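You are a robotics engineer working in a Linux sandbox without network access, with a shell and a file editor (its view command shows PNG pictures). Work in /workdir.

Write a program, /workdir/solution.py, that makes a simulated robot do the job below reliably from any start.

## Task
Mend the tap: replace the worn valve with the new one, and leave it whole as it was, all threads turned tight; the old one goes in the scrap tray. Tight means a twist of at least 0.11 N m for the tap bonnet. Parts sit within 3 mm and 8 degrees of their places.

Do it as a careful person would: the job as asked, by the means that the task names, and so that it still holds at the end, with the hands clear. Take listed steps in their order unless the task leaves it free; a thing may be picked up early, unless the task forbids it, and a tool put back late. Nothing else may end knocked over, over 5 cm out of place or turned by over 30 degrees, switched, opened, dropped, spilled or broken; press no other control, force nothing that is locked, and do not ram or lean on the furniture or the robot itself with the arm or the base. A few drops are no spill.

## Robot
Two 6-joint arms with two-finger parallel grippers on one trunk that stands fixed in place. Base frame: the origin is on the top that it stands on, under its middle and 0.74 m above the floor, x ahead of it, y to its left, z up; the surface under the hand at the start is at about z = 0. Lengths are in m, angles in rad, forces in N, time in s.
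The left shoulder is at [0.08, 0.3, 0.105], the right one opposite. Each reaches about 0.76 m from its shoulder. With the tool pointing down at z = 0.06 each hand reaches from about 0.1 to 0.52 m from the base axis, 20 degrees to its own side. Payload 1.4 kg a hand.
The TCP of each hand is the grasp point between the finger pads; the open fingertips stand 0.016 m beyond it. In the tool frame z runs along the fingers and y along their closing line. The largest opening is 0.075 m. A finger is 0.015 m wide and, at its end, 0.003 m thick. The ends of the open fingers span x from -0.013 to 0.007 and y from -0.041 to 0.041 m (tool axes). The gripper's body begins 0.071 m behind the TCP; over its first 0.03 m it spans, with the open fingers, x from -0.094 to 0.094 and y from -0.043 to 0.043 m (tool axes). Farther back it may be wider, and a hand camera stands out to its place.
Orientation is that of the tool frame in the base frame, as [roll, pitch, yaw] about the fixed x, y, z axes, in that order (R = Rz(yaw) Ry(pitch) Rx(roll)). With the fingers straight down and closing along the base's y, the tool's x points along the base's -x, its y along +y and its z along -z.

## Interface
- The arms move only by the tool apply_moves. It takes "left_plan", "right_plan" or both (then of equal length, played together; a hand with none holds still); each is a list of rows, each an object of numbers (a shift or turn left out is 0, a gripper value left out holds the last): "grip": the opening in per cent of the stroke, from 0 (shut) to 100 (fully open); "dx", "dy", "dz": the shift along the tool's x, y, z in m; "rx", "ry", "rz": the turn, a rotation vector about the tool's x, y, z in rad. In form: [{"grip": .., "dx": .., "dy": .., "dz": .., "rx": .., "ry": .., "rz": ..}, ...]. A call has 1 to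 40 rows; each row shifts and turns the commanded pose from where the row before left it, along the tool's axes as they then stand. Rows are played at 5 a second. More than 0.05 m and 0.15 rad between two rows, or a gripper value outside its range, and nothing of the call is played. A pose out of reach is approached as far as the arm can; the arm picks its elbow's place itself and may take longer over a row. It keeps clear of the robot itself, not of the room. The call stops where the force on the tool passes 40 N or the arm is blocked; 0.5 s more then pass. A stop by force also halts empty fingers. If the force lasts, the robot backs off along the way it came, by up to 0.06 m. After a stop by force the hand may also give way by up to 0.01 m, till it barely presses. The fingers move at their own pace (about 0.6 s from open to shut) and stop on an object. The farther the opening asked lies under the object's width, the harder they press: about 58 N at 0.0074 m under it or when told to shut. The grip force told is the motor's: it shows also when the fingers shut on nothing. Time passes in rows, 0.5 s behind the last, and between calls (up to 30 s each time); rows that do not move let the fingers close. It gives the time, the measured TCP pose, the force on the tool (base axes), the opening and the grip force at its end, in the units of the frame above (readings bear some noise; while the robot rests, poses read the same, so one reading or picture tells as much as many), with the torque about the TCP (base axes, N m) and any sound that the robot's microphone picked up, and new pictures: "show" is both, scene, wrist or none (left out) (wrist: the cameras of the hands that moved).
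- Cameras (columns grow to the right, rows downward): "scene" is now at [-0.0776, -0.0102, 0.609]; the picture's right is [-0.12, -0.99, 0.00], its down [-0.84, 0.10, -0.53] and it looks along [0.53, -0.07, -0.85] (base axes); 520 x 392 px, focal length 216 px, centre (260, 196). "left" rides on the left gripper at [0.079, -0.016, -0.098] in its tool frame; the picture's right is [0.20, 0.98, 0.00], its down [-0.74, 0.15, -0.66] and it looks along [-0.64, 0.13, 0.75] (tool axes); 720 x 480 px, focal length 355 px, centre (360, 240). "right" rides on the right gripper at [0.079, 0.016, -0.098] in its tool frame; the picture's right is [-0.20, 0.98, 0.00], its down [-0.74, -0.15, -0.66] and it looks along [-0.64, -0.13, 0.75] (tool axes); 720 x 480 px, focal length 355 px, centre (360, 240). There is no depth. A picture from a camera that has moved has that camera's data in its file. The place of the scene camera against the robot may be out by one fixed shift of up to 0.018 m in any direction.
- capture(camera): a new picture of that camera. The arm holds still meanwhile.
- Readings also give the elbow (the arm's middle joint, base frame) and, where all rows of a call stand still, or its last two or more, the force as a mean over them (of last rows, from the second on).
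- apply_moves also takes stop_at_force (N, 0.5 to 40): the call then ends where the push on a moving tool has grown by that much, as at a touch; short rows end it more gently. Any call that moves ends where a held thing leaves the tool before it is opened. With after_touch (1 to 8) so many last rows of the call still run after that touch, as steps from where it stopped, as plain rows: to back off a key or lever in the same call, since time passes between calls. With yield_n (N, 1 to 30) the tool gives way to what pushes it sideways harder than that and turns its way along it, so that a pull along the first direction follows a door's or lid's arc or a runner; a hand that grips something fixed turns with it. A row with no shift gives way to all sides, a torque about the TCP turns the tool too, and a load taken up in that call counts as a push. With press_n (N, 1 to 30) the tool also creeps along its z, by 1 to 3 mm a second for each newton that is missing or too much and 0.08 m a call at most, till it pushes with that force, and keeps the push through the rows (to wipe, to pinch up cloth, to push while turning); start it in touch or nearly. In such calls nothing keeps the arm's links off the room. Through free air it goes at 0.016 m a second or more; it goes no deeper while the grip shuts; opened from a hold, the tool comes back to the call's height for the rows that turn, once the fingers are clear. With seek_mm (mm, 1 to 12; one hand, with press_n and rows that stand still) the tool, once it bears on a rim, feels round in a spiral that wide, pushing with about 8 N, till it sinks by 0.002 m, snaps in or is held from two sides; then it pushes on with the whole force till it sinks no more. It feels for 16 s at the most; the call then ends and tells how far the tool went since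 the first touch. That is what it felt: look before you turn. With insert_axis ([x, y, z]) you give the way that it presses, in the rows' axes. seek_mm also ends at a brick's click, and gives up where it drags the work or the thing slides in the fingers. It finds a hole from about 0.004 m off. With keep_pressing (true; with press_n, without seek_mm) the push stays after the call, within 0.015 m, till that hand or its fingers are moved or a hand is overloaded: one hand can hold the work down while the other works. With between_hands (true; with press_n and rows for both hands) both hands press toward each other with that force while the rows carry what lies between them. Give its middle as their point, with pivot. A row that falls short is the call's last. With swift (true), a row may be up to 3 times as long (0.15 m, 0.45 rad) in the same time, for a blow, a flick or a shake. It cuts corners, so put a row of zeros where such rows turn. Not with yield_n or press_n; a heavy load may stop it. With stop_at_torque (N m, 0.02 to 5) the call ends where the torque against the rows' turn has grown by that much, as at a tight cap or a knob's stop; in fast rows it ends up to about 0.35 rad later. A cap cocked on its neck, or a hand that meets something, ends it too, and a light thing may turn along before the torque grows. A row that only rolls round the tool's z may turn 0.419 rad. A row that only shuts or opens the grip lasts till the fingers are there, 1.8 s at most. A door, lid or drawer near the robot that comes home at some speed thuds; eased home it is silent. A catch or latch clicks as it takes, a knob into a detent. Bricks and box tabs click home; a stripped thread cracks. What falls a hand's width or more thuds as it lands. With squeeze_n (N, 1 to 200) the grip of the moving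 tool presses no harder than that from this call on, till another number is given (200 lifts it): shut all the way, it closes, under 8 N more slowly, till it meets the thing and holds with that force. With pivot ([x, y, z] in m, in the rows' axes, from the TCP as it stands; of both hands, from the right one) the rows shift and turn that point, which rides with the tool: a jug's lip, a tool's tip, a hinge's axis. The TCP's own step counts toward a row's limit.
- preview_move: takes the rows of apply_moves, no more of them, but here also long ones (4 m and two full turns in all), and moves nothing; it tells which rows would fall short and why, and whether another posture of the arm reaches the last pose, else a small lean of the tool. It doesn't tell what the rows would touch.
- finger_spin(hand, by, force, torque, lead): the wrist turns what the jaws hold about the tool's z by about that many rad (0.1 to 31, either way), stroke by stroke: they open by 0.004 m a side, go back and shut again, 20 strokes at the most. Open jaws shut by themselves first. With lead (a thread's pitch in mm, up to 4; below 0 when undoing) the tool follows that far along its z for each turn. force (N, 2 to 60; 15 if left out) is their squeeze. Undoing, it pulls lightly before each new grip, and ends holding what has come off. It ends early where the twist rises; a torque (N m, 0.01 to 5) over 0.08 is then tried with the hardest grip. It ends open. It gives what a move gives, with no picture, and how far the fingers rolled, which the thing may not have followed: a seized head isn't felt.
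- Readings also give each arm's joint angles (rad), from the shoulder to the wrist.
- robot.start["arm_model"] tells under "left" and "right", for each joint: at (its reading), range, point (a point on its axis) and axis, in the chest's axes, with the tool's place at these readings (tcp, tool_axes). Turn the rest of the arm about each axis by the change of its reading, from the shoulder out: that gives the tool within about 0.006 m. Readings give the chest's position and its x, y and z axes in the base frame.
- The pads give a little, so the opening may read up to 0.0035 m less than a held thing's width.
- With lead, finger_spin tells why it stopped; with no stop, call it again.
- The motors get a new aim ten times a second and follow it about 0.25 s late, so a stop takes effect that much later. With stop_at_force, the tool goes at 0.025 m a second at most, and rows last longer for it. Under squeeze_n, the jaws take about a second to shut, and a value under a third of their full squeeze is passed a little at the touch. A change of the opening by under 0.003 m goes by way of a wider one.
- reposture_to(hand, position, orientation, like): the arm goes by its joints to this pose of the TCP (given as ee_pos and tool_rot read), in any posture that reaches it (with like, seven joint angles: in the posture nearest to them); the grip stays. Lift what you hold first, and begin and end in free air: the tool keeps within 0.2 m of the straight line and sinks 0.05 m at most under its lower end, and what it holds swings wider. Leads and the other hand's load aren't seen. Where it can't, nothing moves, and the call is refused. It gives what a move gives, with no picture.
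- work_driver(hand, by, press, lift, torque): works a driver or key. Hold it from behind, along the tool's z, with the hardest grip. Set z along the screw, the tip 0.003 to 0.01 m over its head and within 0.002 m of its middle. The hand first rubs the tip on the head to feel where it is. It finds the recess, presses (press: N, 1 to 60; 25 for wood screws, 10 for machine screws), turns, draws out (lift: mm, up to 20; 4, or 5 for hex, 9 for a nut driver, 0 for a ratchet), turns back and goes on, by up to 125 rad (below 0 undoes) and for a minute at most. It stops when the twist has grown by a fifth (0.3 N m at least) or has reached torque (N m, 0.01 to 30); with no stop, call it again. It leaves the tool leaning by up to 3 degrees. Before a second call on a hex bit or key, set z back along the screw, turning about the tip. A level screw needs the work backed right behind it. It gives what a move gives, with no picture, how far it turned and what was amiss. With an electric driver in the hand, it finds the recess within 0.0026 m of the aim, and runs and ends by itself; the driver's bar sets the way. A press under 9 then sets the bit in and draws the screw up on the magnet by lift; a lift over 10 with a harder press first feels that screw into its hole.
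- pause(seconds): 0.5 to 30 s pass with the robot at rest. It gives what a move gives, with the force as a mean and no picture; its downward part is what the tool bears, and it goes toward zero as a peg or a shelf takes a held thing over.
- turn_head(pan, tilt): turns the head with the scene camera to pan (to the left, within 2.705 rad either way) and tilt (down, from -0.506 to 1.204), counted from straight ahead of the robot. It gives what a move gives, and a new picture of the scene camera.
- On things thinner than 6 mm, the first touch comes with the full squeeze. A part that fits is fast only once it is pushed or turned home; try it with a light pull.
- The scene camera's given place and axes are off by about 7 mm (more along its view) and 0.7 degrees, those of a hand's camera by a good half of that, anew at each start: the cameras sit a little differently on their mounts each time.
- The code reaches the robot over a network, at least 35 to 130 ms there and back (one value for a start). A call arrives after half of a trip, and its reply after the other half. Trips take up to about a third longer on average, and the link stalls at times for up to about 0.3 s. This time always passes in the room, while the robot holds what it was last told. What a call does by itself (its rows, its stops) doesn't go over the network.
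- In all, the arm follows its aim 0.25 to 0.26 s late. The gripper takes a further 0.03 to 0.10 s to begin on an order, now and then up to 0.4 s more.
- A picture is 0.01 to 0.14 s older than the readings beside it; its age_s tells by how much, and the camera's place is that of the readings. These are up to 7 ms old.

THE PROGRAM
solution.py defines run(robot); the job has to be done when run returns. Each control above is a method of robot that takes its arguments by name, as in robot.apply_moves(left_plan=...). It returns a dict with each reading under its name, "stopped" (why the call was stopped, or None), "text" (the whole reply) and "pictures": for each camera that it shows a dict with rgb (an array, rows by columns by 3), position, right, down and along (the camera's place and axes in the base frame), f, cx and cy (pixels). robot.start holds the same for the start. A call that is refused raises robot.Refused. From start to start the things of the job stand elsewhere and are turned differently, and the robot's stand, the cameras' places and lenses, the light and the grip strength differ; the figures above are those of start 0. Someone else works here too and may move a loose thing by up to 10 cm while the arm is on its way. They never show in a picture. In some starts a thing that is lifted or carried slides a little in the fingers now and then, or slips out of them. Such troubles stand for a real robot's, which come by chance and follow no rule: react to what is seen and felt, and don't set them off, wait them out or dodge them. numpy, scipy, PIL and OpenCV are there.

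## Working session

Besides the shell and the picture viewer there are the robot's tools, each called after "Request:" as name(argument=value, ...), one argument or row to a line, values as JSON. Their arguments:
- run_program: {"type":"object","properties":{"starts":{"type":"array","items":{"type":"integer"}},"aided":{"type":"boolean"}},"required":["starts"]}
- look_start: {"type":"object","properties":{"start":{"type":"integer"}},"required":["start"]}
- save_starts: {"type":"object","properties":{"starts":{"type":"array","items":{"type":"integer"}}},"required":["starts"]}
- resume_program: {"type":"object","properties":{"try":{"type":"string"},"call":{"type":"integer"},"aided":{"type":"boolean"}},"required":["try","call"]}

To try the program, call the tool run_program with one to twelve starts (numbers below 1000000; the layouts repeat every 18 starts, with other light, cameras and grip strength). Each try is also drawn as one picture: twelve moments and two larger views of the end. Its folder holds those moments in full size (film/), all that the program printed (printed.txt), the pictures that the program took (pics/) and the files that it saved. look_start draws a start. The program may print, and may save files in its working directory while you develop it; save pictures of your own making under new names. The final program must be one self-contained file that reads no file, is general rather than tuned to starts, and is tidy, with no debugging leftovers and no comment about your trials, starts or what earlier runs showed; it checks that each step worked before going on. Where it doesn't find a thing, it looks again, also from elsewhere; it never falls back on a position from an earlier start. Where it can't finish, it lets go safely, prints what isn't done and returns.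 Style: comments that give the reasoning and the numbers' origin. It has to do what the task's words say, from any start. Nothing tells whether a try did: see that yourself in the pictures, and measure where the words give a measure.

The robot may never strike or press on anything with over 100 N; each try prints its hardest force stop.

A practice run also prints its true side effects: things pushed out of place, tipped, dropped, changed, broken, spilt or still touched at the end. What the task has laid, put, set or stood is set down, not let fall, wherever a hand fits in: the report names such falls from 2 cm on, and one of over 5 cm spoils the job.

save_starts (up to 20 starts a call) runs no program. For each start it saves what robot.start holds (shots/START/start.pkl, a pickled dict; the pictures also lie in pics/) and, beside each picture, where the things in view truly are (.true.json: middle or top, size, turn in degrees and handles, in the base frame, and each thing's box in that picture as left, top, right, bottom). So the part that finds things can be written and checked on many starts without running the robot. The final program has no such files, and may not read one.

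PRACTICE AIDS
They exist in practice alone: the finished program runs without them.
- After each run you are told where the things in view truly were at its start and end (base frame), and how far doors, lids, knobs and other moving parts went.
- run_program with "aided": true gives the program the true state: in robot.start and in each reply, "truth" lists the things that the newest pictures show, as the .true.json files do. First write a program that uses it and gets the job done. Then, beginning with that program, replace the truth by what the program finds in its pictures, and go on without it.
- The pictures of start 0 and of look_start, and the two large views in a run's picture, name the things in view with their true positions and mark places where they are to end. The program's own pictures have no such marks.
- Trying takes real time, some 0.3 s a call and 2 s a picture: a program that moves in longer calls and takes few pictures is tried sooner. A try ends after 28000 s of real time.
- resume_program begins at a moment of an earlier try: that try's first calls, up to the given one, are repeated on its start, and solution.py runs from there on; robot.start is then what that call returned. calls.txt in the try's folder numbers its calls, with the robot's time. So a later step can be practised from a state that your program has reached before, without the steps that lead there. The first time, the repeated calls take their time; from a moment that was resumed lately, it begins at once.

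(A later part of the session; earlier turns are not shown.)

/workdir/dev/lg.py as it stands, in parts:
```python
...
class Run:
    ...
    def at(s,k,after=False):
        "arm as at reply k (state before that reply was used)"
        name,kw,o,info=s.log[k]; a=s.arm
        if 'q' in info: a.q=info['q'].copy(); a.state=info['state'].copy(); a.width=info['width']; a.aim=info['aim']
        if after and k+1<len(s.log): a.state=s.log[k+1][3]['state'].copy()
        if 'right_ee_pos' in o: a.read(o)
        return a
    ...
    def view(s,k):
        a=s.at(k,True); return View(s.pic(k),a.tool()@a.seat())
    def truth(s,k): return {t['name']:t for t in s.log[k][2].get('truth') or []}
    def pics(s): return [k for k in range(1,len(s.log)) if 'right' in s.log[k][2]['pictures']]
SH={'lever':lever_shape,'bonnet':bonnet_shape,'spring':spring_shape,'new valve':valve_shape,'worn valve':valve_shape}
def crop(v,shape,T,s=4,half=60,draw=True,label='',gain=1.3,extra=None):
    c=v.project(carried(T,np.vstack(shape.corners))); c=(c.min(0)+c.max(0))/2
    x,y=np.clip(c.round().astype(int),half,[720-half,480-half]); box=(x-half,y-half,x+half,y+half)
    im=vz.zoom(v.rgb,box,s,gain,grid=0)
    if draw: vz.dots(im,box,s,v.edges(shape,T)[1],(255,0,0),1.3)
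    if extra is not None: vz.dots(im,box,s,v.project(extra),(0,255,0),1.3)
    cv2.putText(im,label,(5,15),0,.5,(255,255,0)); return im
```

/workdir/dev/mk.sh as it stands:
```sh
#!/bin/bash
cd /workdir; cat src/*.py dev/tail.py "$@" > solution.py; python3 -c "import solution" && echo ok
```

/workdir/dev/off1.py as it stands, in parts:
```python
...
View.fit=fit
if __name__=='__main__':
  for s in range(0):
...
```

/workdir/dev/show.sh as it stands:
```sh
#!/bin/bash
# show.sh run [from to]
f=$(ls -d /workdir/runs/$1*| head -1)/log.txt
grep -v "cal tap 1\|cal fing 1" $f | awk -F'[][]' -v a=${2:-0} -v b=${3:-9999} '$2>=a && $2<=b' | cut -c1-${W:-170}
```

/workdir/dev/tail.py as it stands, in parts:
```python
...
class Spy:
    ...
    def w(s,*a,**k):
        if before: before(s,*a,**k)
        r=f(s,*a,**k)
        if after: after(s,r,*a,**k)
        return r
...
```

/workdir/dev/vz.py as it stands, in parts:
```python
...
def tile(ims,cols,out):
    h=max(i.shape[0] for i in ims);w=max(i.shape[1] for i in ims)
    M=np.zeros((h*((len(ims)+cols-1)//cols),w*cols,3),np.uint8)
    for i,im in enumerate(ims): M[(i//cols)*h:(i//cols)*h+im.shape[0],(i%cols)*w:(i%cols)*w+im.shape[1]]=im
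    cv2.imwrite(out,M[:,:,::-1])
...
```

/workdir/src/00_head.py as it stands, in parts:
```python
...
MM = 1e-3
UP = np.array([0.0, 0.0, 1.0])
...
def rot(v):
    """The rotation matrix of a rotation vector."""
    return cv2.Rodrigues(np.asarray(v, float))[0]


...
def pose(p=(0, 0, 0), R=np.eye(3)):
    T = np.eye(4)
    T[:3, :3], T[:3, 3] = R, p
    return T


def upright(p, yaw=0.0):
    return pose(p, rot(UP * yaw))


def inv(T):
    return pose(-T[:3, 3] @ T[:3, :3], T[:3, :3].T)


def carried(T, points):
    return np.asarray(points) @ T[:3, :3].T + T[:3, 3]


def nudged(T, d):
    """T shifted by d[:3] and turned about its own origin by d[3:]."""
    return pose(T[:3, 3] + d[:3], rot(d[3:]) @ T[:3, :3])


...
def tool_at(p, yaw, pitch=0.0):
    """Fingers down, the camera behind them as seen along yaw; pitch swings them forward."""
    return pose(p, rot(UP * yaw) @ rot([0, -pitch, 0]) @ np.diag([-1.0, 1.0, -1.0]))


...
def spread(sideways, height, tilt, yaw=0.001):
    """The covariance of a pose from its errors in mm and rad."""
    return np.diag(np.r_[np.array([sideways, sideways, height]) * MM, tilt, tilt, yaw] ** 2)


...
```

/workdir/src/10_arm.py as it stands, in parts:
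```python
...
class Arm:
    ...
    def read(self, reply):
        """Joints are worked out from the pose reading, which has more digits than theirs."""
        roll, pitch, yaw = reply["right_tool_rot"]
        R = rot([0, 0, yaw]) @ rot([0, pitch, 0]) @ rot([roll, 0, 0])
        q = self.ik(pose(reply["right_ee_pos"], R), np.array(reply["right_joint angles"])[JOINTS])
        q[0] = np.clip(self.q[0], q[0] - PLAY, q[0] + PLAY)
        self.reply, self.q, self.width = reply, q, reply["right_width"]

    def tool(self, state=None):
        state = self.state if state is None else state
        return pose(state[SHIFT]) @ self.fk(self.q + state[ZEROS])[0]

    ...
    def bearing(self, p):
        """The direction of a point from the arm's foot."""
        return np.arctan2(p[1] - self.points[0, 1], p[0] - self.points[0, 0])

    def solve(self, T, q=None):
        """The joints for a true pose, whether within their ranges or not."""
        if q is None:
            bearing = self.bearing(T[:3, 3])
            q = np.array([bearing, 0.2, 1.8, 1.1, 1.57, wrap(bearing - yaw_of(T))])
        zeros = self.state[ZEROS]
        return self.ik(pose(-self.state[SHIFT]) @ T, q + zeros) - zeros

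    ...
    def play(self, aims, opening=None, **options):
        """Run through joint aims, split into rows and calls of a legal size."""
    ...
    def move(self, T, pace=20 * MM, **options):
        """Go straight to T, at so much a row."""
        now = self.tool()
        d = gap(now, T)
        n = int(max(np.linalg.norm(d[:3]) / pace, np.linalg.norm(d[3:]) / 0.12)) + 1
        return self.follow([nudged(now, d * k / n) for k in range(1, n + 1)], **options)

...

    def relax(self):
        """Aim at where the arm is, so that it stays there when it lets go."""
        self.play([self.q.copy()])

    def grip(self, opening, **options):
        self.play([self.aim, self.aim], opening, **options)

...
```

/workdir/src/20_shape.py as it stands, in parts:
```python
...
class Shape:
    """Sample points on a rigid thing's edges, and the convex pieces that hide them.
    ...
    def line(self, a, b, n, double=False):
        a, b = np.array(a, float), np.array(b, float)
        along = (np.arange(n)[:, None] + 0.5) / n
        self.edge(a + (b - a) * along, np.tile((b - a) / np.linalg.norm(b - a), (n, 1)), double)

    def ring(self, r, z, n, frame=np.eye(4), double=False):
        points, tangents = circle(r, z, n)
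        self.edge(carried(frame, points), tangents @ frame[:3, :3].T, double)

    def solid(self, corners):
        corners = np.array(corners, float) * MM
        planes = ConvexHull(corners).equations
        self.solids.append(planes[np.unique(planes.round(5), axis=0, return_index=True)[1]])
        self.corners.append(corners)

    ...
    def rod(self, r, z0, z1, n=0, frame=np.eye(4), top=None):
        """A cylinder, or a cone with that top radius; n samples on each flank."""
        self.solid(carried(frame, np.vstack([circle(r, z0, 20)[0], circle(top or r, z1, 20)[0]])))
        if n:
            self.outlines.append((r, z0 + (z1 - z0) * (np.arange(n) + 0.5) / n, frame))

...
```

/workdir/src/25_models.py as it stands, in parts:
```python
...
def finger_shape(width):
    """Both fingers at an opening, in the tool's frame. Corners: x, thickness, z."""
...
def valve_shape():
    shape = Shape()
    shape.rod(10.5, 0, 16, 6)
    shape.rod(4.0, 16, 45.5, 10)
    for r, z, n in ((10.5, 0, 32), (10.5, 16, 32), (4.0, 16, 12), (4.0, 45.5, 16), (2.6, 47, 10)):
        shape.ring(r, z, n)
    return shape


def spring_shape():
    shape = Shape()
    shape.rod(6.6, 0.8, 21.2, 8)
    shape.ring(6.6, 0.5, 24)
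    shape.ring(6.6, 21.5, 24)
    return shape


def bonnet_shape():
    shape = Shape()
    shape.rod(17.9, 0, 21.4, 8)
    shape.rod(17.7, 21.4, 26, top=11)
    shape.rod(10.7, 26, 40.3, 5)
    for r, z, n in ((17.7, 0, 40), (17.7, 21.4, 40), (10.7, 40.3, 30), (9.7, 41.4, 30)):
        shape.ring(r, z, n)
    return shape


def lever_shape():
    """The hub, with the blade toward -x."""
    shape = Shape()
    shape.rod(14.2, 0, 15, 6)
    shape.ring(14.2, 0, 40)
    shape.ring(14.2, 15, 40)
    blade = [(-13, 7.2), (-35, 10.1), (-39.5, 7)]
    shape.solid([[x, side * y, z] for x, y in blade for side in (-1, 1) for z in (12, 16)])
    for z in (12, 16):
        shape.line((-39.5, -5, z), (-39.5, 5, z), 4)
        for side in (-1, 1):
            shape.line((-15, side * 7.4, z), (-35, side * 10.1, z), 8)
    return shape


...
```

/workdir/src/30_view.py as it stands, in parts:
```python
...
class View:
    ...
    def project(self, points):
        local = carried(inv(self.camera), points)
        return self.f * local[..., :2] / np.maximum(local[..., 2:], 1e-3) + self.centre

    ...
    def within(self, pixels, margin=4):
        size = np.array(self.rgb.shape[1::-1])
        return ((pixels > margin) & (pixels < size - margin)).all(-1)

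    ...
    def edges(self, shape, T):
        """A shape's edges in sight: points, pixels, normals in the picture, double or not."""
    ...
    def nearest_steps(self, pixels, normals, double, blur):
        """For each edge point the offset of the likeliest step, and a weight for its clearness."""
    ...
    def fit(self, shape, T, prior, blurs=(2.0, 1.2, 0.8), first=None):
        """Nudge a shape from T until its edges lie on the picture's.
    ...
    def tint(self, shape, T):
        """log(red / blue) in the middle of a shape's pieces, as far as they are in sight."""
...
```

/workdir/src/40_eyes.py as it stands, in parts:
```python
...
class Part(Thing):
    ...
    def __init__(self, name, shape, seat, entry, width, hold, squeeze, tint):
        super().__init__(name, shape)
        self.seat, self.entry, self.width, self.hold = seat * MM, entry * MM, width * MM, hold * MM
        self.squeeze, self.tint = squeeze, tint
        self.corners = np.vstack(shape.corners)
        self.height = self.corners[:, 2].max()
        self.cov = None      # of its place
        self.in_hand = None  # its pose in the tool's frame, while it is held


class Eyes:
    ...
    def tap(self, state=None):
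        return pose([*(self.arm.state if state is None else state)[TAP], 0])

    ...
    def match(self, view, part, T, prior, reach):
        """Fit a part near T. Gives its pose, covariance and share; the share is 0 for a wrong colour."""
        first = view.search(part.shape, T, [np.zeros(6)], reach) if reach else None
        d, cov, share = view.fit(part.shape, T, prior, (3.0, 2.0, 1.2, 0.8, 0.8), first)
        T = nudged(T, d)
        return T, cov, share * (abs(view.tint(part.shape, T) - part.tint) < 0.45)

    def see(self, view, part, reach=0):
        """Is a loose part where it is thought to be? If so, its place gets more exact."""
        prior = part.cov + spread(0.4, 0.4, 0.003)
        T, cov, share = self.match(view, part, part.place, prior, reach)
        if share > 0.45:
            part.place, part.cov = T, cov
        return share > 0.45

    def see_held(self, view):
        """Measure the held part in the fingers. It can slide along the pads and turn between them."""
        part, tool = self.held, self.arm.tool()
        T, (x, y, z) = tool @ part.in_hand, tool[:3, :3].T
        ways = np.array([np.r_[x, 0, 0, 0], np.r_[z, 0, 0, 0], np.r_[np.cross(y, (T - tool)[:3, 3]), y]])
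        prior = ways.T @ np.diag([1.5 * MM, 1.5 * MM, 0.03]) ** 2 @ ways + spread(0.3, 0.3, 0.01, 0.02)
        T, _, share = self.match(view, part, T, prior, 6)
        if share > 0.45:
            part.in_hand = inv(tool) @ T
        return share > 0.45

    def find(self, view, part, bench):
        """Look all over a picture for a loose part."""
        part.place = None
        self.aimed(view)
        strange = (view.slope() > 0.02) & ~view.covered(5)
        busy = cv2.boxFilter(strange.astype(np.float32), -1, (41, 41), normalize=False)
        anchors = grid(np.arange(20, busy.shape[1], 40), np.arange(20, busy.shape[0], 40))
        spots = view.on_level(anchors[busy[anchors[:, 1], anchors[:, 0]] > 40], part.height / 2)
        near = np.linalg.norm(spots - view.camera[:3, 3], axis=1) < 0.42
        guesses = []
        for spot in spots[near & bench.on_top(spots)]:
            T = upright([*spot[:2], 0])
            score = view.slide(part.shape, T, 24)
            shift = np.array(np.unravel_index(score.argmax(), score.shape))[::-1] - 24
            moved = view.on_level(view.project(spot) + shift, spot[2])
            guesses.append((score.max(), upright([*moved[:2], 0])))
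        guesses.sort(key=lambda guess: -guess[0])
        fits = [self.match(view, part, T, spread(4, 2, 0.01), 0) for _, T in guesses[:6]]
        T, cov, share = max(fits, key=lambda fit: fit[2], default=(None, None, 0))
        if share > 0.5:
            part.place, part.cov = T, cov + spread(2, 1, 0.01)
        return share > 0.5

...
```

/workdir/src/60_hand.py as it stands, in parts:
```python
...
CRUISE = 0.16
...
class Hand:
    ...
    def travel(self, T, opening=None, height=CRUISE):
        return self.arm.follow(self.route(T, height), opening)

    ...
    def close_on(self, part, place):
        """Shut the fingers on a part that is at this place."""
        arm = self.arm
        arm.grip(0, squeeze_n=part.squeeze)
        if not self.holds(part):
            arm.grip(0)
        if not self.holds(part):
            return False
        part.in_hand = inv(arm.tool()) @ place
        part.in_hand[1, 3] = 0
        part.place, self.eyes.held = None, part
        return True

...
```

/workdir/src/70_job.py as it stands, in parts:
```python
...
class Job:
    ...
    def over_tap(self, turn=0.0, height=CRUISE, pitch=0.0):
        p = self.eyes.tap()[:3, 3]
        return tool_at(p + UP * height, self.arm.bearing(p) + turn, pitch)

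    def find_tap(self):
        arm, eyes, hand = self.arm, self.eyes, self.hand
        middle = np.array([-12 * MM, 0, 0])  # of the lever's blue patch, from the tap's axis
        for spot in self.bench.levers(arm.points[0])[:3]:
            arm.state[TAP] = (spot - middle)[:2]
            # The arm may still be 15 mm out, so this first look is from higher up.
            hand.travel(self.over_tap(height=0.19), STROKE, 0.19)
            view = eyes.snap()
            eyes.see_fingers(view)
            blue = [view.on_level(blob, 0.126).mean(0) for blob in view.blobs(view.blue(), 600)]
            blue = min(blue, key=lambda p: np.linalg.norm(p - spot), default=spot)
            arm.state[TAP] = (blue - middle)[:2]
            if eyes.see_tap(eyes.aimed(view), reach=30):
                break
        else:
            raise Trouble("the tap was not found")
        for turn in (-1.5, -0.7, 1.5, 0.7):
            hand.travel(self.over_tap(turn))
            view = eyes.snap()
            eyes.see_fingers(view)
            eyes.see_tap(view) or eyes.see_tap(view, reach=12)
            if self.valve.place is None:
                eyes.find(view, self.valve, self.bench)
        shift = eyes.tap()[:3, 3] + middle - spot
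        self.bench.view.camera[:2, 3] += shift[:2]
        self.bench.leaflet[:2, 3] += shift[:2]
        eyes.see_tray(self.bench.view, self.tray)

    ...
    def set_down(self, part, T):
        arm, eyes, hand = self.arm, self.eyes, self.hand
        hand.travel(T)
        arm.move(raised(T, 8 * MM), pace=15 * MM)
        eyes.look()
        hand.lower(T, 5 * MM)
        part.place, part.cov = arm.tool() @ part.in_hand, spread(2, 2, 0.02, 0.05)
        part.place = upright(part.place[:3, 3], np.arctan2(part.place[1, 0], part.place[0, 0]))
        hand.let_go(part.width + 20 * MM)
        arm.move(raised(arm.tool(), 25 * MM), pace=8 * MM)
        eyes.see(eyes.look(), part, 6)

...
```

View /tmp/o.png

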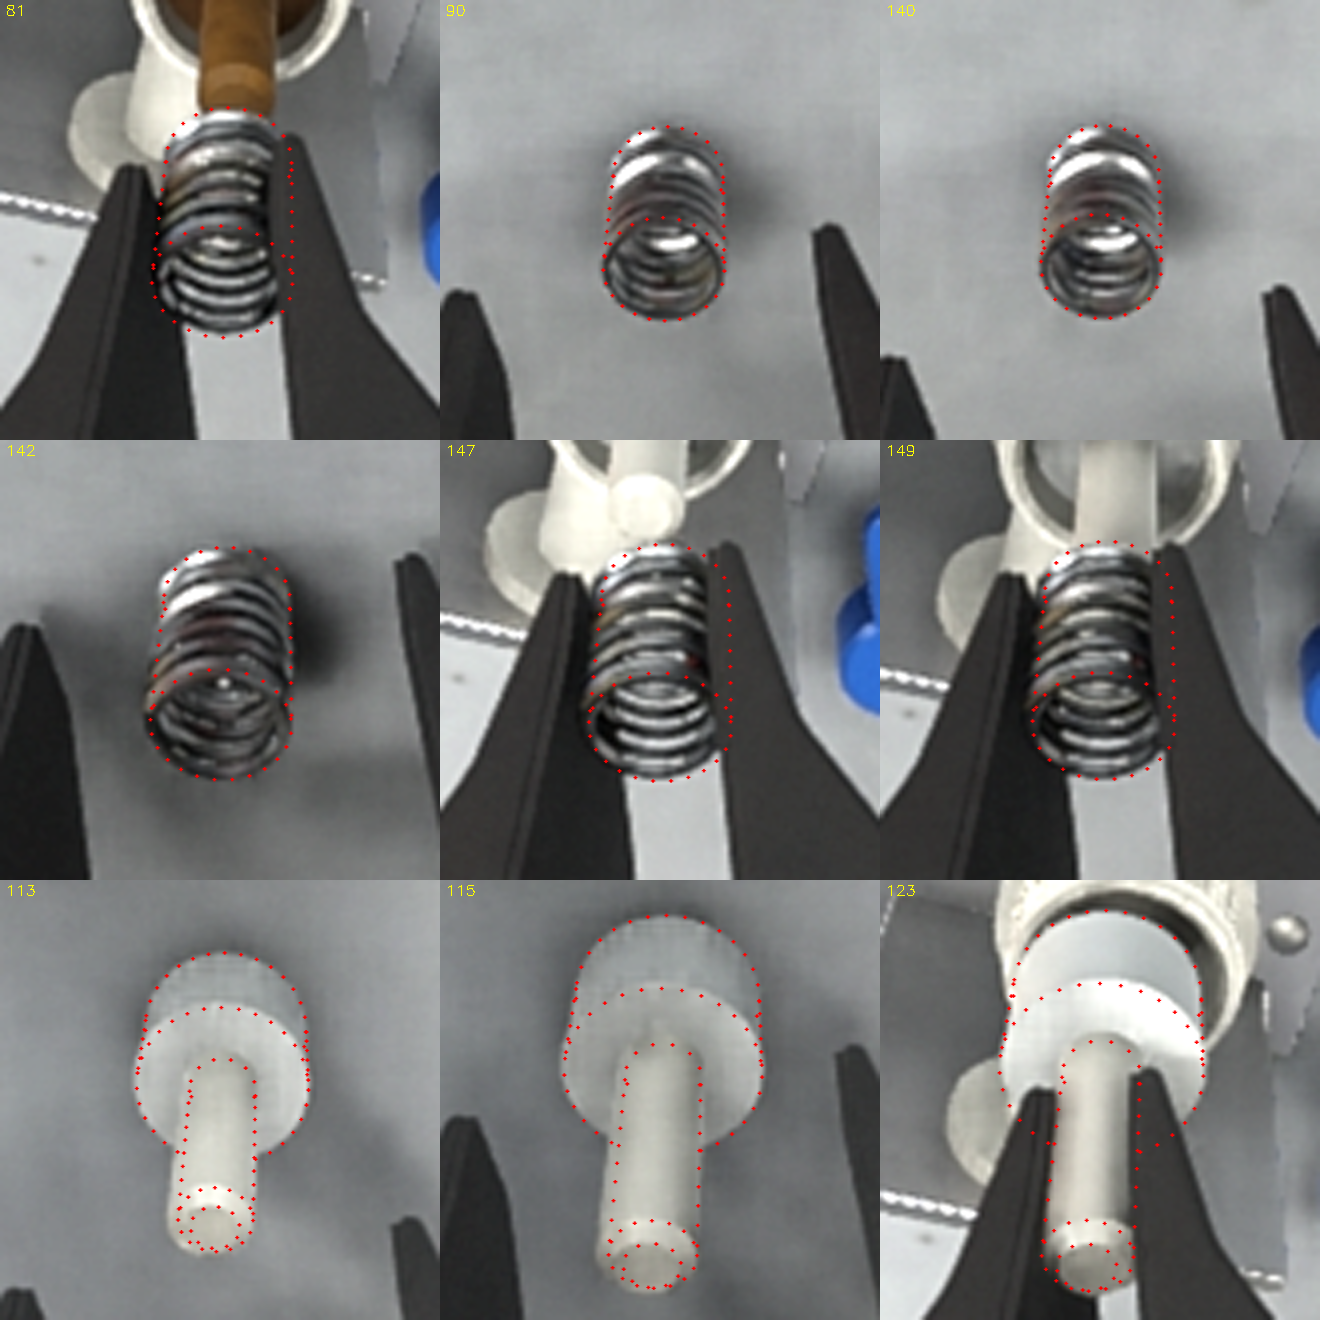

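```bash
cd /workdir; cat > dev/bundle.py <<'E'
exec(open('/workdir/dev/lg.py').read())
def valve(p):
    s=Shape(); s.rod(p['rc'],p['z0'],p['h1'],6); s.rod(p['rs'],p['h1'],p['h2'],10)
    for r,z,n in((p['rc'],p['z0'],32),(p['rc'],p['h1'],32),(p['rs'],p['h1'],12),(p['rs'],p['h2'],16),(p['rt'],p['h3'],10)): s.ring(r,z,n)
    return s
def spring(p):
    s=Shape(); s.rod(p['r'],p['z0']+.3,p['z1']-.3,8); s.ring(p['r'],p['z0'],24); s.ring(p['r'],p['z1'],24); return s
def bonnet(p):
    s=Shape(); s.rod(p['r'],p['z0'],p['z1'],8); s.rod(p['r1'],p['z1'],26,top=11); s.rod(p['r2'],26,p['z2'],5)
    for r,z,n in((p['r0'],p['z0'],40),(p['r1'],p['z1'],40),(p['r2'],p['z2'],30),(p['r3'],p['z3'],30)): s.ring(r,z,n)
    return s
def lever(p):
    s=Shape(); s.rod(p['r'],p['z0'],p['z1'],6); s.ring(p['r'],p['z0'],40); s.ring(p['r'],p['z1'],40)
    blade=[(-13,p['y0']-.2),(-p['x1'],p['y1']),(-p['x2'],7)]
    s.solid([[x,side*y,z] for x,y in blade for side in(-1,1) for z in(p['b0'],p['b1'])])
    for z in(p['b0'],p['b1']):
        s.line((-p['x2'],-5,z),(-p['x2'],5,z),4)
        for side in(-1,1): s.line((-15,side*p['y0'],z),(-p['x1'],side*p['y1'],z),8)
    return s
M={'new valve':(valve,dict(rc=10.5,z0=0.3,h1=16,rs=4.4,h2=45.5,rt=2.9,h3=47)),'spring':(spring,dict(r=6.8,z0=.5,z1=21.5)),
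 'bonnet':(bonnet,dict(r=17.9,z0=0,z1=21.4,r1=17.7,r0=17.7,r2=10.7,z2=40.3,r3=9.7,z3=41.4)),'lever':(lever,dict(r=14.2,z0=0,z1=15,y0=7.4,y1=10.1,x1=35,x2=40.5,b0=12,b1=16))}
def gather(name,runs):
    out=[]
    for rn in runs:
        r=Run(rn)
        for k in r.pics():
            if k+1>=len(r.log): continue
            i=r.log[k+1][3]; i0=r.log[k][3]
            if name not in i.get('places',{}) or name not in i0.get('places',{}): continue
            if i0.get('held'): continue
            v=r.view(k); a=r.at(k,True); T=i['places'][name].copy()
            d=np.linalg.norm(T[:3,3]-v.camera[:3,3])
            if d>.26 or not v.within(v.project(T[:3,3]),60): continue
            if np.allclose(T,i0['places'][name]): continue
            v.screens={'f':(finger_shape(a.width),a.tool())}
            c=v.camera[:3,3]; mid=T[:3,3]+UP*.01; g=c+(mid-c)*(.01-c[2])/(mid[2]-c[2])
            out.append([rn,k,v,upright([g[0],g[1],0],np.arctan2(T[1,0],T[0,0]))])
    return out
def bundle(name,runs):
    f,p=M[name]; p=dict(p); keys=list(p); V=gather(name,runs); print(name,len(V),'views')
    p0=np.array([p[k] for k in keys]); x=p0.copy(); prior=spread(3,.5,.006,.05); D=[np.zeros(6) for _ in V]
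    for blur in(2.5,2,1.5,1.2,1,.8,.8,.8):
        S=f(dict(zip(keys,x))); Sd=[f(dict(zip(keys,x+.02*e))) for e in np.eye(len(x))]
        H=np.eye(len(x))/1.5**2; b=-H@(x-p0); sh=[]
        for j,(rn,k,v,T) in enumerate(V):
            d,cov,share=v.fit(S,T,prior,(blur,blur),D[j]); D[j]=d; now=nudged(T,d); sh.append(share)
            pts,pix,nor,dbl=v.edges(S,now)
            if len(pts)<20: continue
            off,clear=v.nearest_steps(pix,nor,dbl,blur); w=clear/(1+(2*off/blur)**2)/blur**2
            J=np.array([((v.project(carried(nudged(now,e)@inv(now),pts))-pix)*nor).sum(1) for e in 1e-5*np.eye(6)]).T/1e-5
            K=[]
            for s in Sd:
                q=v.edges(s,now); dd=np.linalg.norm(pts[:,None]-q[0][None],axis=2); m=dd.argmin(1)
                K.append(((q[1][m]-pix)*nor).sum(1)/.02*(dd.min(1)<5e-5))
            K=np.array(K).T; st=np.linalg.inv(prior); A=np.linalg.inv(J.T@(w[:,None]*J)+st); B=J.T@(w[:,None]*K)
            H+=K.T@(w[:,None]*K)-B.T@A@B; b+=K.T@(w*off)-B.T@A@(J.T@(w*off)-st@d)
        x=x+np.linalg.solve(H,b)
    print({k:(round(a,2),round(s,2)) for k,a,s in zip(keys,x.tolist(),np.sqrt(np.diag(np.linalg.inv(H))).tolist())}); print(' share',np.round(np.array(sh)*100),'dz',np.array(D)[:,2]*1000)
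    return V,D,f(dict(zip(keys,x)))
if __name__=='__main__':
    ims=[]
    for n in M:
        V,D,S=bundle(n,sys.argv[1:])
        for j in np.argsort([np.linalg.norm(T[:3,3]-v.camera[:3,3]) for _,_,v,T in V])[[0,2]]:
            ims.append(crop(V[j][2],S,nudged(V[j][3],D[j]),s=3 if n in('bonnet','lever') else 4,half=80 if n in('bonnet','lever') else 60,gain=1.5))
    vz.tile(ims[0::2]+ims[1::2],4,'/tmp/o.png')
E
python3 dev/bundle.py 012_start0 013_start2 014_start0 014_start1
```

```text
new valve 9 views
{'rc': (10.52, 0.05), 'z0': (1.47, 0.77), 'h1': (15.04, 0.69), 'rs': (4.46, 0.03), 'h2': (45.01, 0.57), 'rt': (2.99, 0.06), 'h3': (46.91, 0.56)}
 share [71. 73. 82. 75. 77. 78. 73. 81. 76.] dz [-0.1 -0.1 -0.4 -0.  -0.2 -0.3  0.2  0.3  0.6]
spring 12 views
{'r': (6.25, 0.04), 'z0': (0.6, 0.89), 'z1': (21.24, 0.76)}
 share [77. 66. 76. 64. 81. 60. 83. 85. 69. 70. 72. 67.] dz [-0.1  0.  -0.  -0.   0.1 -0.  -0.  -0.1  0.1 -0.   0.   0. ]
bonnet 12 views
{'r': (17.93, 0.08), 'z0': (-0.33, 0.67), 'z1': (21.14, 0.56), 'r1': (18.51, 0.08), 'r0': (18.06, 0.1), 'r2': (10.76, 0.05), 'z2': (40.55, 0.48), 'r3': (9.78, 0.05), 'z3': (41.72, 0.47)}
 share [68. 74. 69. 68. 68. 68. 70. 68. 65. 58. 59. 63.] dz [-0.1  0.1  0.1 -0.2 -0.3  0.  -0.2 -0.7  0.4  0.3  0.4  0.8]
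lever 12 views
{'r': (14.31, 0.06), 'z0': (0.0, 0.65), 'z1': (15.43, 0.57), 'y0': (7.55, 0.08), 'y1': (10.09, 0.21), 'x1': (35.0, 1.49), 'x2': (39.54, 0.26), 'b0': (11.09, 0.74), 'b1': (16.46, 0.7)}
 share [87. 88. 88. 85. 83. 87. 49. 45. 80. 84. 82. 74.] dz [ 0.4 -0.  -0.   0.2  0.2  0.1 -0.  -0.1  0.3 -0.2 -0.4 -0.3]
```

View /tmp/o.png

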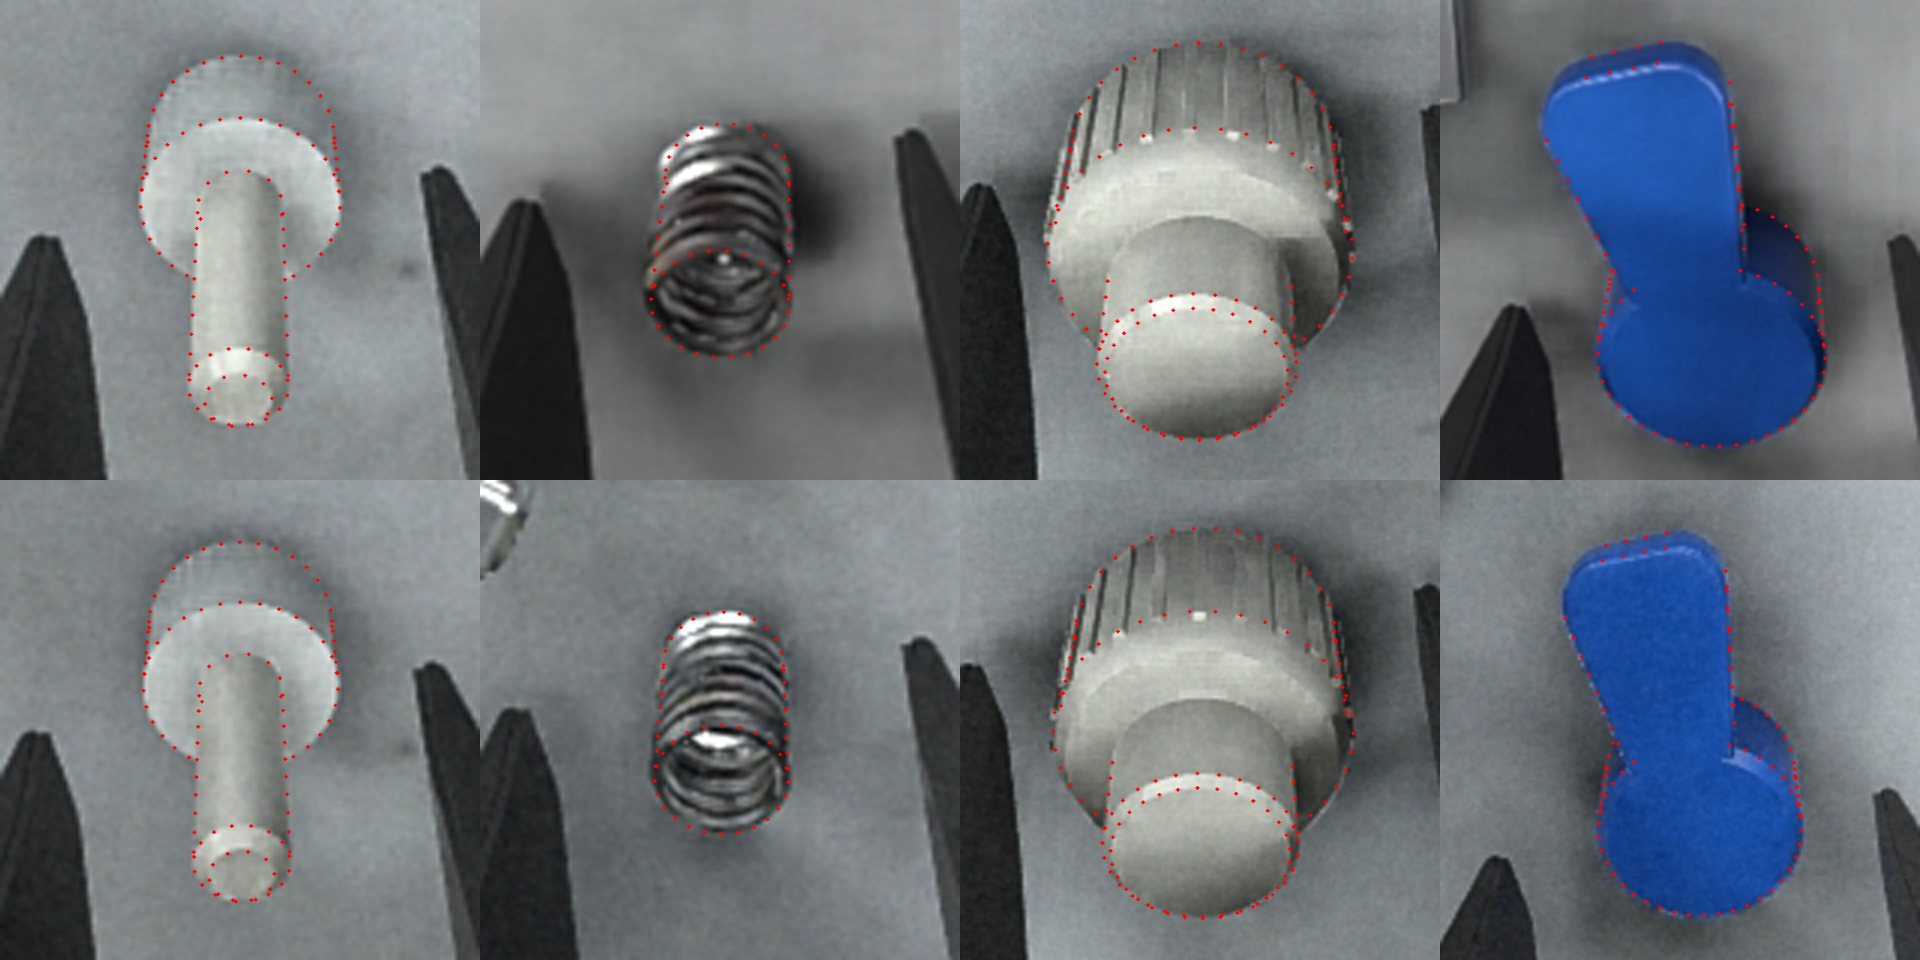

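```bash
cd /workdir; dev/show.sh 014_start1 | grep  "  see \|close\|trim\|lower\|pick_up" | awk -F'[][]' '$2<35 || ($2>60 && $2<180) || $2>248' | cut -c1-150
```

```text
[15]    trim 0 [ 0.2 -0.5  0.6] [ 0.  -4.  -3.6]
[16]    close lever True 0.0281 [-1.4  0.  19.4]
[24]    lower [-0.8  1.4  0.7  3.8 -0.5  7.1] [1.9, 1.9, 7.3]
[28]    see lever 1 0.78 [-0.   0.3  0.7 -0.2 10.   6.4] [ 328.7 -128.3    1.9] tint -1.16
[32]    trim 0 [ 0.1 -0.5 -0.4] [ 0.4  2.6 -1.5]
[33]    close bonnet True 0.0356 [-1.7  0.  18.9]
[69]    lower [-1.   1.   1.  -1.7 -2.6 -0.5] [0.3, 0.7, 8.2]
[73]    see bonnet 1 0.63 [-0.1  0.4  0.5 -2.2 10.3 -0. ] [ 188.9 -128.7    1.8] tint 0.06
[77]    trim 0 [0.2 0.1 0.2] [-1.5  0.4  0.7]
[78]    close spring True 0.0126 [-2.   0.  25.5]
[86]    lower [-0.4  0.4 -1.2  1.5 -3.6 -3.8] [-1.1, -0.3, 3.8]
[90]    see spring 1 0.65 [ 0.8 -0.4 -1.5 -2.6 -4.2  0. ] [ 341.  -310.1   -3.6] tint 0.01
[94]    trim 0 [0.  0.7 0.5] [ 3.  -5.3  0.4]
[95]    close worn valve True 0.0079 [-1.   0.  43.5]
[103]    lower [ 0.5 -0.5  0.2 -1.1 -2.1 -6.2] [1.6, -0.2, 6.7]
[107]    see worn valve 1 0.56 [ -1.9  -0.5  -0.  -10.7   3.9  -0.1] [ 237.2 -334.3    3.9] tint 0.78
[107] pick_up new valve t=200
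[111]    see new valve 1 0.54 [ 1.9  2.7  0.4  5.1 -7.8  0. ] [223.7   8.7  -0. ] tint 0.03
[113]    see new valve 1 0.52 [-0.1 -0.6 -0.4  0.  -2.5  0. ] [223.6   8.2  -0.4] tint 0.04
[115]    see new valve 1 0.47 [ 0.2 -0.   0.5  0.9 -1.   0. ] [223.9   8.1   0. ] tint 0.03
[116]    trim 1 [0.9 0.2 0.5] [-6.9 -7.   3.1]
[117]    close new valve True 0.0076 [-1.1  0.  43.3]
[126]    trim 3 [-0.3  0.2 -0.6] [ 6.4 -4.8 -6.9]
[128]    lower [ 0.7  0.4 -5.3  3.9  1.7 -2.6] [1.9, 0.1, 0.8]
[129]    lower [ 0.5  0.3  0.2  5.4 -9.6 -0.1] [2.0, 1.1, 4.9]
[134] pick_up spring t=232
[138]    see spring 1 0.59 [ 0.5  0.4 -0.2 -1.8 -3.5 -0.4] [ 341.4 -309.8   -3.8] tint 0.02
[140]    see spring 1 0.69 [ 0.4 -0.3 -0.  -0.5 -2.   0.1] [ 341.8 -310.1   -3.9] tint 0.02
[142]    see spring 1 0.68 [-0.  -0.2  0.1 -1.9 -3.5  0. ] [ 341.8 -310.3   -3.7] tint 0.01
[142]    trim 0 [-0.4  0.4 -0.4] [ 3.9  7.4 -4.8]
[143]    close spring True 0.013 [-3.6  0.  22.8]
[151]    trim 2 [-0.3 -0.1  0.9] [-3.9 11.1  2.7]
[153]    lower [ 0.3 -0.2 -4.  -0.4 -2.6 -1.8] [0.9, -0.5, 1.0]
[154]    lower [ -0.4  -0.3   0.2   6.  -12.9  -3.8] [0.2, -0.2, 7.3]
[159] pick_up bonnet t=261
[163]    see bonnet 1 0.53 [ 0.1  0.6  0.3 -1.3  1.2  0.1] [ 189.1 -128.1    2.1] tint 0.06
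[165]    see bonnet 1 0.61 [-0.1 -0.2  0.1 -0.2 -0.5  0.1] [ 189.  -128.3    2.2] tint 0.06
[167]    see bonnet 1 0.60 [ 0.2 -0.4 -0.1  1.  -1.2  0.2] [ 189.2 -128.7    2.2] tint 0.05
[167]    trim 0 [-0.  -0.6 -0.6] [-4.1  3.8 -1.9]
[168]    close bonnet True 0.0364 [-2.9  0.  17.9]
[175]    trim 1 [-0.  -0.1  0.5] [ 1.1  2.2 -1.5]
[177]    lower [ 0.1 -0.4 -5.2 -1.3  4.1  2. ] [1.8, 2.6, 2.3]
[178]    lower [ 0.  -0.5 -0.1  2.8 -1.6  1.5] [1.9, 2.3, 6.7]
[249] pick_up lever t=399
[253]    see lever 1 0.83 [ 0.7  0.1 -0.2 -0.2 -2.   1.2] [ 329.5 -128.2    1.7] tint -1.16
[255]    see lever 1 0.79 [ 0.  -0.5 -0.5  0.9 -0.6 -1.4] [ 329.5 -128.7    1.2] tint -1.18
[257]    see lever 1 0.70 [-0.3 -0.1 -0.1  2.6 -0.2 -0.6] [ 329.2 -128.8    1. ] tint -1.16
[258]    trim 1 [ 0.  -0.3  0. ] [-0.5 -2.3 -3.2]
[259]    close lever True 0.0281 [-1.6  0.  16.6]
[265]    trim 0 [0.1 0.3 0.8] [ 0.4 -3.7  1.1]
[267]    lower [-0.9  0.1 -5.6  1.7  1.2 -0.9] [2.2, 0.4, 0.8]
[268]   ! apply_moves fit_on>lower>move>follow>play | None | heard: snap
[268]    lower [-0.5 -0.  -0.1  3.4 -3.9 -0.8] [2.7, 0.6, 6.0]
[269]    lower [ -0.4  -0.1  -0.6   5.  -10.   -0.5] [2.9, 1.7, 10.5]
```

```bash
cd /workdir; cat > dev/held.py <<'E'
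exec(open('/workdir/dev/lg.py').read())
TN={'lever':'tap lever','bonnet':'tap bonnet','spring':'valve spring','new valve':'new valve','worn valve':'worn valve'}
for rn in sys.argv[1:]:
    r=Run(rn); print(rn)
    for k in r.pics():
        i=r.log[k][3]; t=r.truth(k)
        if i.get('held') and TN[i['held'][0]] in t and k+1<len(r.log):
            n=i['held'][0]; x=t[TN[n]]; a=r.at(k,True); T=a.tool(); h=(r.log[k+1][3].get('held') or i['held'])[1]
            print(' ',k,i['stack'][1],n,'true hold %.1f'%(T[2,3]*1000-x['foot_top_z'][0]*1000),'est %.1f'%(T[2,3]*1000-(T@h)[2,3]*1000),'tilt',x['tilt'],'xy',(np.array(x['centre'][:2])-(T@h)[:2,3])*1000)
E
python3 dev/held.py 014_start1 014_start0
```

```text
014_start1
  19 lift_off lever true hold 20.0 est 19.4 tilt 0 xy [-11.7  -5. ]
  23 set_down lever true hold 21.1 est 18.9 tilt 1 xy [-9.1 -8.3]
  64 lift_off bonnet true hold 21.1 est 20.2 tilt 1 xy [ 0.3 -4.9]
  68 set_down bonnet true hold 22.3 est 19.9 tilt 1 xy [ 2.3 -4.3]
  81 lift_off spring true hold 25.6 est 26.2 tilt 0 xy [-0.3 -6.3]
  85 set_down spring true hold 25.8 est 27.2 tilt 1 xy [ 0.2 -5.2]
  98 lift_off worn valve true hold 43.5 est 43.7 tilt 0 xy [-1.7 -6.1]
  102 set_down worn valve true hold 44.1 est 44.0 tilt 2 xy [ 0.5 -5.6]
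  119 pick_up new valve true hold 43.9 est 41.2 tilt 2 xy [ 1.  -6.5]
  121 fit_on new valve true hold 40.7 est 40.5 tilt 1 xy [-0.7 -5.3]
  123 fit_on new valve true hold 40.5 est 40.0 tilt 1 xy [-0.6 -6. ]
  130 fit_on new valve true hold 40.3 est 39.5 tilt 1 xy [-0.2 -5.3]
  145 pick_up spring true hold 19.0 est 22.8 tilt 0 xy [-0.4 -5.4]
  147 fit_on spring true hold 19.0 est 22.6 tilt 1 xy [-2.7 -7.4]
  149 fit_on spring true hold 18.7 est 22.8 tilt 0 xy [-2.2 -7.4]
  155 fit_on spring true hold 19.1 est 22.7 tilt 13 xy [-2.1 -7.4]
  170 pick_up bonnet true hold 20.8 est 18.0 tilt 0 xy [ 3.1 -4.9]
  172 screw_on bonnet true hold 19.5 est 18.0 tilt 1 xy [ 0.1 -5.9]
  174 screw_on bonnet true hold 18.9 est 18.2 tilt 1 xy [ 1.  -5.5]
  179 screw_on bonnet true hold 19.0 est 18.0 tilt 0 xy [ 0.9 -5. ]
  261 pick_up lever true hold 18.5 est 16.2 tilt 0 xy [-9.1 -8.5]
  263 fit_on lever true hold 17.5 est 16.3 tilt 1 xy [-12.   -5.3]
  265 fit_on lever true hold 17.7 est 16.4 tilt 1 xy [-12.1  -5.9]
  270 fit_on lever true hold 17.4 est 16.2 tilt 1 xy [-11.5  -5.4]
014_start0
  20 lift_off lever true hold 19.3 est 18.8 tilt 0 xy [-13.6  -0.2]
  24 set_down lever true hold 20.5 est 18.4 tilt 0 xy [ -8.3 -10.8]
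  69 lift_off bonnet true hold 20.6 est 20.3 tilt 1 xy [-2.2  0. ]
  73 set_down bonnet true hold 19.6 est 20.2 tilt 1 xy [ 0.1 -0.5]
  86 lift_off spring true hold 25.7 est 26.5 tilt 0 xy [-3.4 -0.7]
  90 set_down spring true hold 26.4 est 27.5 tilt 2 xy [-2.6 -0.5]
  103 lift_off worn valve true hold 42.2 est 42.8 tilt 0 xy [-3.5 -1.3]
  107 set_down worn valve true hold 44.1 est 43.0 tilt 1 xy [-2.5 -2.6]
  124 pick_up new valve true hold 41.3 est 40.9 tilt 0 xy [-2.  -0.9]
  126 fit_on new valve true hold 41.9 est 40.5 tilt 1 xy [-3.3 -0.7]
  128 fit_on new valve true hold 42.0 est 40.4 tilt 2 xy [-2.  -0.9]
  134 fit_on new valve true hold 41.2 est 40.3 tilt 2 xy [-2.  -1.6]
  149 pick_up spring true hold 21.6 est 25.9 tilt 1 xy [-3.7 -1.1]
  151 fit_on spring true hold 22.0 est 26.5 tilt 1 xy [-6.1 -2.7]
  153 fit_on spring true hold 21.4 est 26.8 tilt 1 xy [-6.3 -2. ]
  162 fit_on spring true hold 21.6 est 26.5 tilt 13 xy [-6.2 -2.9]
  178 pick_up bonnet true hold 21.2 est 20.5 tilt 0 xy [ 0.5 -1.2]
  180 screw_on bonnet true hold 21.8 est 20.6 tilt 0 xy [-2.4 -1. ]
  182 screw_on bonnet true hold 21.6 est 20.7 tilt 0 xy [-1.8  0.1]
  189 screw_on bonnet true hold 21.7 est 20.6 tilt 0 xy [-1.4 -0.5]
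```

```bash
cd /workdir; python3 - <<'E'
import re
def sub(f,a,b):
    s=open(f).read(); assert s.count(a)==1,(f,a,s.count(a)); open(f,'w').write(s.replace(a,b))
m='src/25_models.py'
sub(m,'''    shape.rod(10.5, 0, 16, 6)
    shape.rod(4.0, 16, 45.5, 10)
    for r, z, n in ((10.5, 0, 32), (10.5, 16, 32), (4.0, 16, 12), (4.0, 45.5, 16), (2.6, 47, 10)):''','''    shape.rod(10.5, 1.5, 15, 6)
    shape.rod(10.4, 1.5, 0, top=9.2)
    shape.rod(4.45, 15, 45, 10)
    for r, z, n in ((10.5, 1.5, 32), (10.5, 15, 32), (4.45, 15, 12), (4.45, 45, 16), (3.0, 47, 10)):''')
sub(m,'''    shape.rod(6.6, 0.8, 21.2, 8)
    shape.ring(6.6, 0.5, 24)
    shape.ring(6.6, 21.5, 24)''','''    shape.rod(6.35, 0.8, 21.0, 8)
    shape.ring(6.35, 0.5, 24)
    shape.ring(6.35, 21.3, 24)''')
sub(m,'''((17.7, 0, 40), (17.7, 21.4, 40), (10.7, 40.3, 30), (9.7, 41.4, 30))''','''((18.0, 0, 40), (18.4, 21.3, 40), (10.75, 40.6, 30), (9.8, 41.8, 30))''')
sub(m,"shape.rod(10.7, 26, 40.3, 5)","shape.rod(10.75, 26, 40.6, 5)")
sub(m,'''    shape.rod(14.2, 0, 15, 6)
    shape.ring(14.2, 0, 40)
    shape.ring(14.2, 15, 40)''','''    shape.rod(14.3, 0, 15.4, 6)
    shape.ring(14.3, 0, 40)
    shape.ring(14.3, 15.4, 40)''')
sub(m,"for z in (12, 16)])","for z in (11.1, 16.4)])"); sub(m,"    for z in (12, 16):","    for z in (11.1, 16.4):"); sub(m,"side * 7.4, z","side * 7.55, z")
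e='src/40_eyes.py'
sub(e,'''        d, cov, share = view.fit(part.shape, T, prior, (3.0, 2.0, 1.2, 0.8, 0.8), first)
        T = nudged(T, d)
        return T, cov, share * (abs(view.tint(part.shape, T) - part.tint) < 0.45)''','''        # A part's size in the picture tells little of its distance: blur and
        # the spring's coils change it. So the fit is free along the line of sight.
        ray = np.r_[carried(T, part.middle) - view.camera[:3, 3], 0, 0, 0]
        loose = prior + np.outer(ray, ray) * part.vague ** 2
        d, after, share = view.fit(part.shape, T, loose, (3.0, 2.0, 1.2, 0.8, 0.8), first)
        share *= abs(view.tint(part.shape, nudged(T, d)) - part.tint) < 0.45
        K = prior @ np.linalg.inv(loose)
        return nudged(T, K @ d), prior - K @ (loose - after) @ K.T, share''')
sub(e,"        self.height = self.corners[:, 2].max()\n","        self.height = self.corners[:, 2].max()\n        self.middle = UP * self.height / 2\n        self.vague = 0.04 if name == 'spring' else 0.01\n")
sub(e,"prior = part.cov + spread(0.4, 0.4, 0.003)","prior = part.cov + spread(0.4, 0.15, 0.003)")
sub(e,"self.match(view, part, T, spread(4, 2, 0.01), 0)","self.match(view, part, T, spread(4, 1.2, 0.01), 0)")
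sub(e,"cov + spread(2, 1, 0.01)","cov + spread(2, 0.5, 0.01)")
sub(e,"T, (x, y, z) = tool @ part.in_hand, tool[:3, :3].T","T, (x, y, z) = tool @ part.gripped, tool[:3, :3].T")
sub(e,"np.diag([1.5 * MM, 1.5 * MM, 0.03])","np.diag([1.5 * MM, 1.0 * MM, 0.03])")
h='src/60_hand.py'
sub(h,"        arm.grip(0, squeeze_n=part.squeeze)","        arm.relax(0, squeeze_n=part.squeeze)")
sub(h,"        part.in_hand[1, 3] = 0\n","        part.in_hand[1, 3] = 0\n        part.gripped = part.in_hand\n")
sub('src/10_arm.py','''    def relax(self):
        """Aim at where the arm is, so that it stays there when it lets go."""
        self.play([self.q.copy()])''','''    def relax(self, opening=None, **options):
        """Aim at where the arm is, so that it stays there when the fingers move."""
        self.play([self.q.copy()] * (1 if opening is None else 3), opening, **options)''')
j='src/70_job.py'
sub(j,"spread(2, 2, 0.02, 0.05)","spread(2, 0.5, 0.02, 0.05)")
sub(j,'''        for turn in (-1.5, -0.7, 1.5, 0.7):
            hand.travel(self.over_tap(turn))
''','''        p = eyes.tap()[:3, 3]
        out = rot(UP * arm.bearing(p))[:, 0]
        reach = (p - arm.points[0]) @ out
        for turn, r in ((-1.5, reach), (-0.7, 0.13), (1.5, reach), (0.7, reach), (0.0, 0.29)):
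            hand.travel(pose(out * (r - reach)) @ self.over_tap(turn))
''')
E
dev/mk.sh
```

```text
ok
```

```bash
cd /workdir; python3 - <<'E'
def sub(f,a,b):
    s=open(f).read(); assert s.count(a)==1,(f,a,s.count(a)); open(f,'w').write(s.replace(a,b))
j='src/70_job.py'
sub(j,'''        p = eyes.tap()[:3, 3]
        out = rot(UP * arm.bearing(p))[:, 0]
        reach = (p - arm.points[0]) @ out
        for turn, r in ((-1.5, reach), (-0.7, 0.13), (1.5, reach), (0.7, reach), (0.0, 0.29)):
            hand.travel(pose(out * (r - reach)) @ self.over_tap(turn))
''','''        foot, bearing = arm.points[0] * [1, 1, 0], arm.bearing(eyes.tap()[:3, 3])

        def from_foot(reach, aside, turn):
            return upright(foot, bearing + aside) @ tool_at([reach, 0, CRUISE], turn)
        for T in (from_foot(0.3, 0.55, -1.8), self.over_tap(-1.2), from_foot(0.13, 0, 0),
                  self.over_tap(1.5), self.over_tap(0.6)):
            hand.travel(T)
''')
E
dev/mk.sh
```

```text
ok
```

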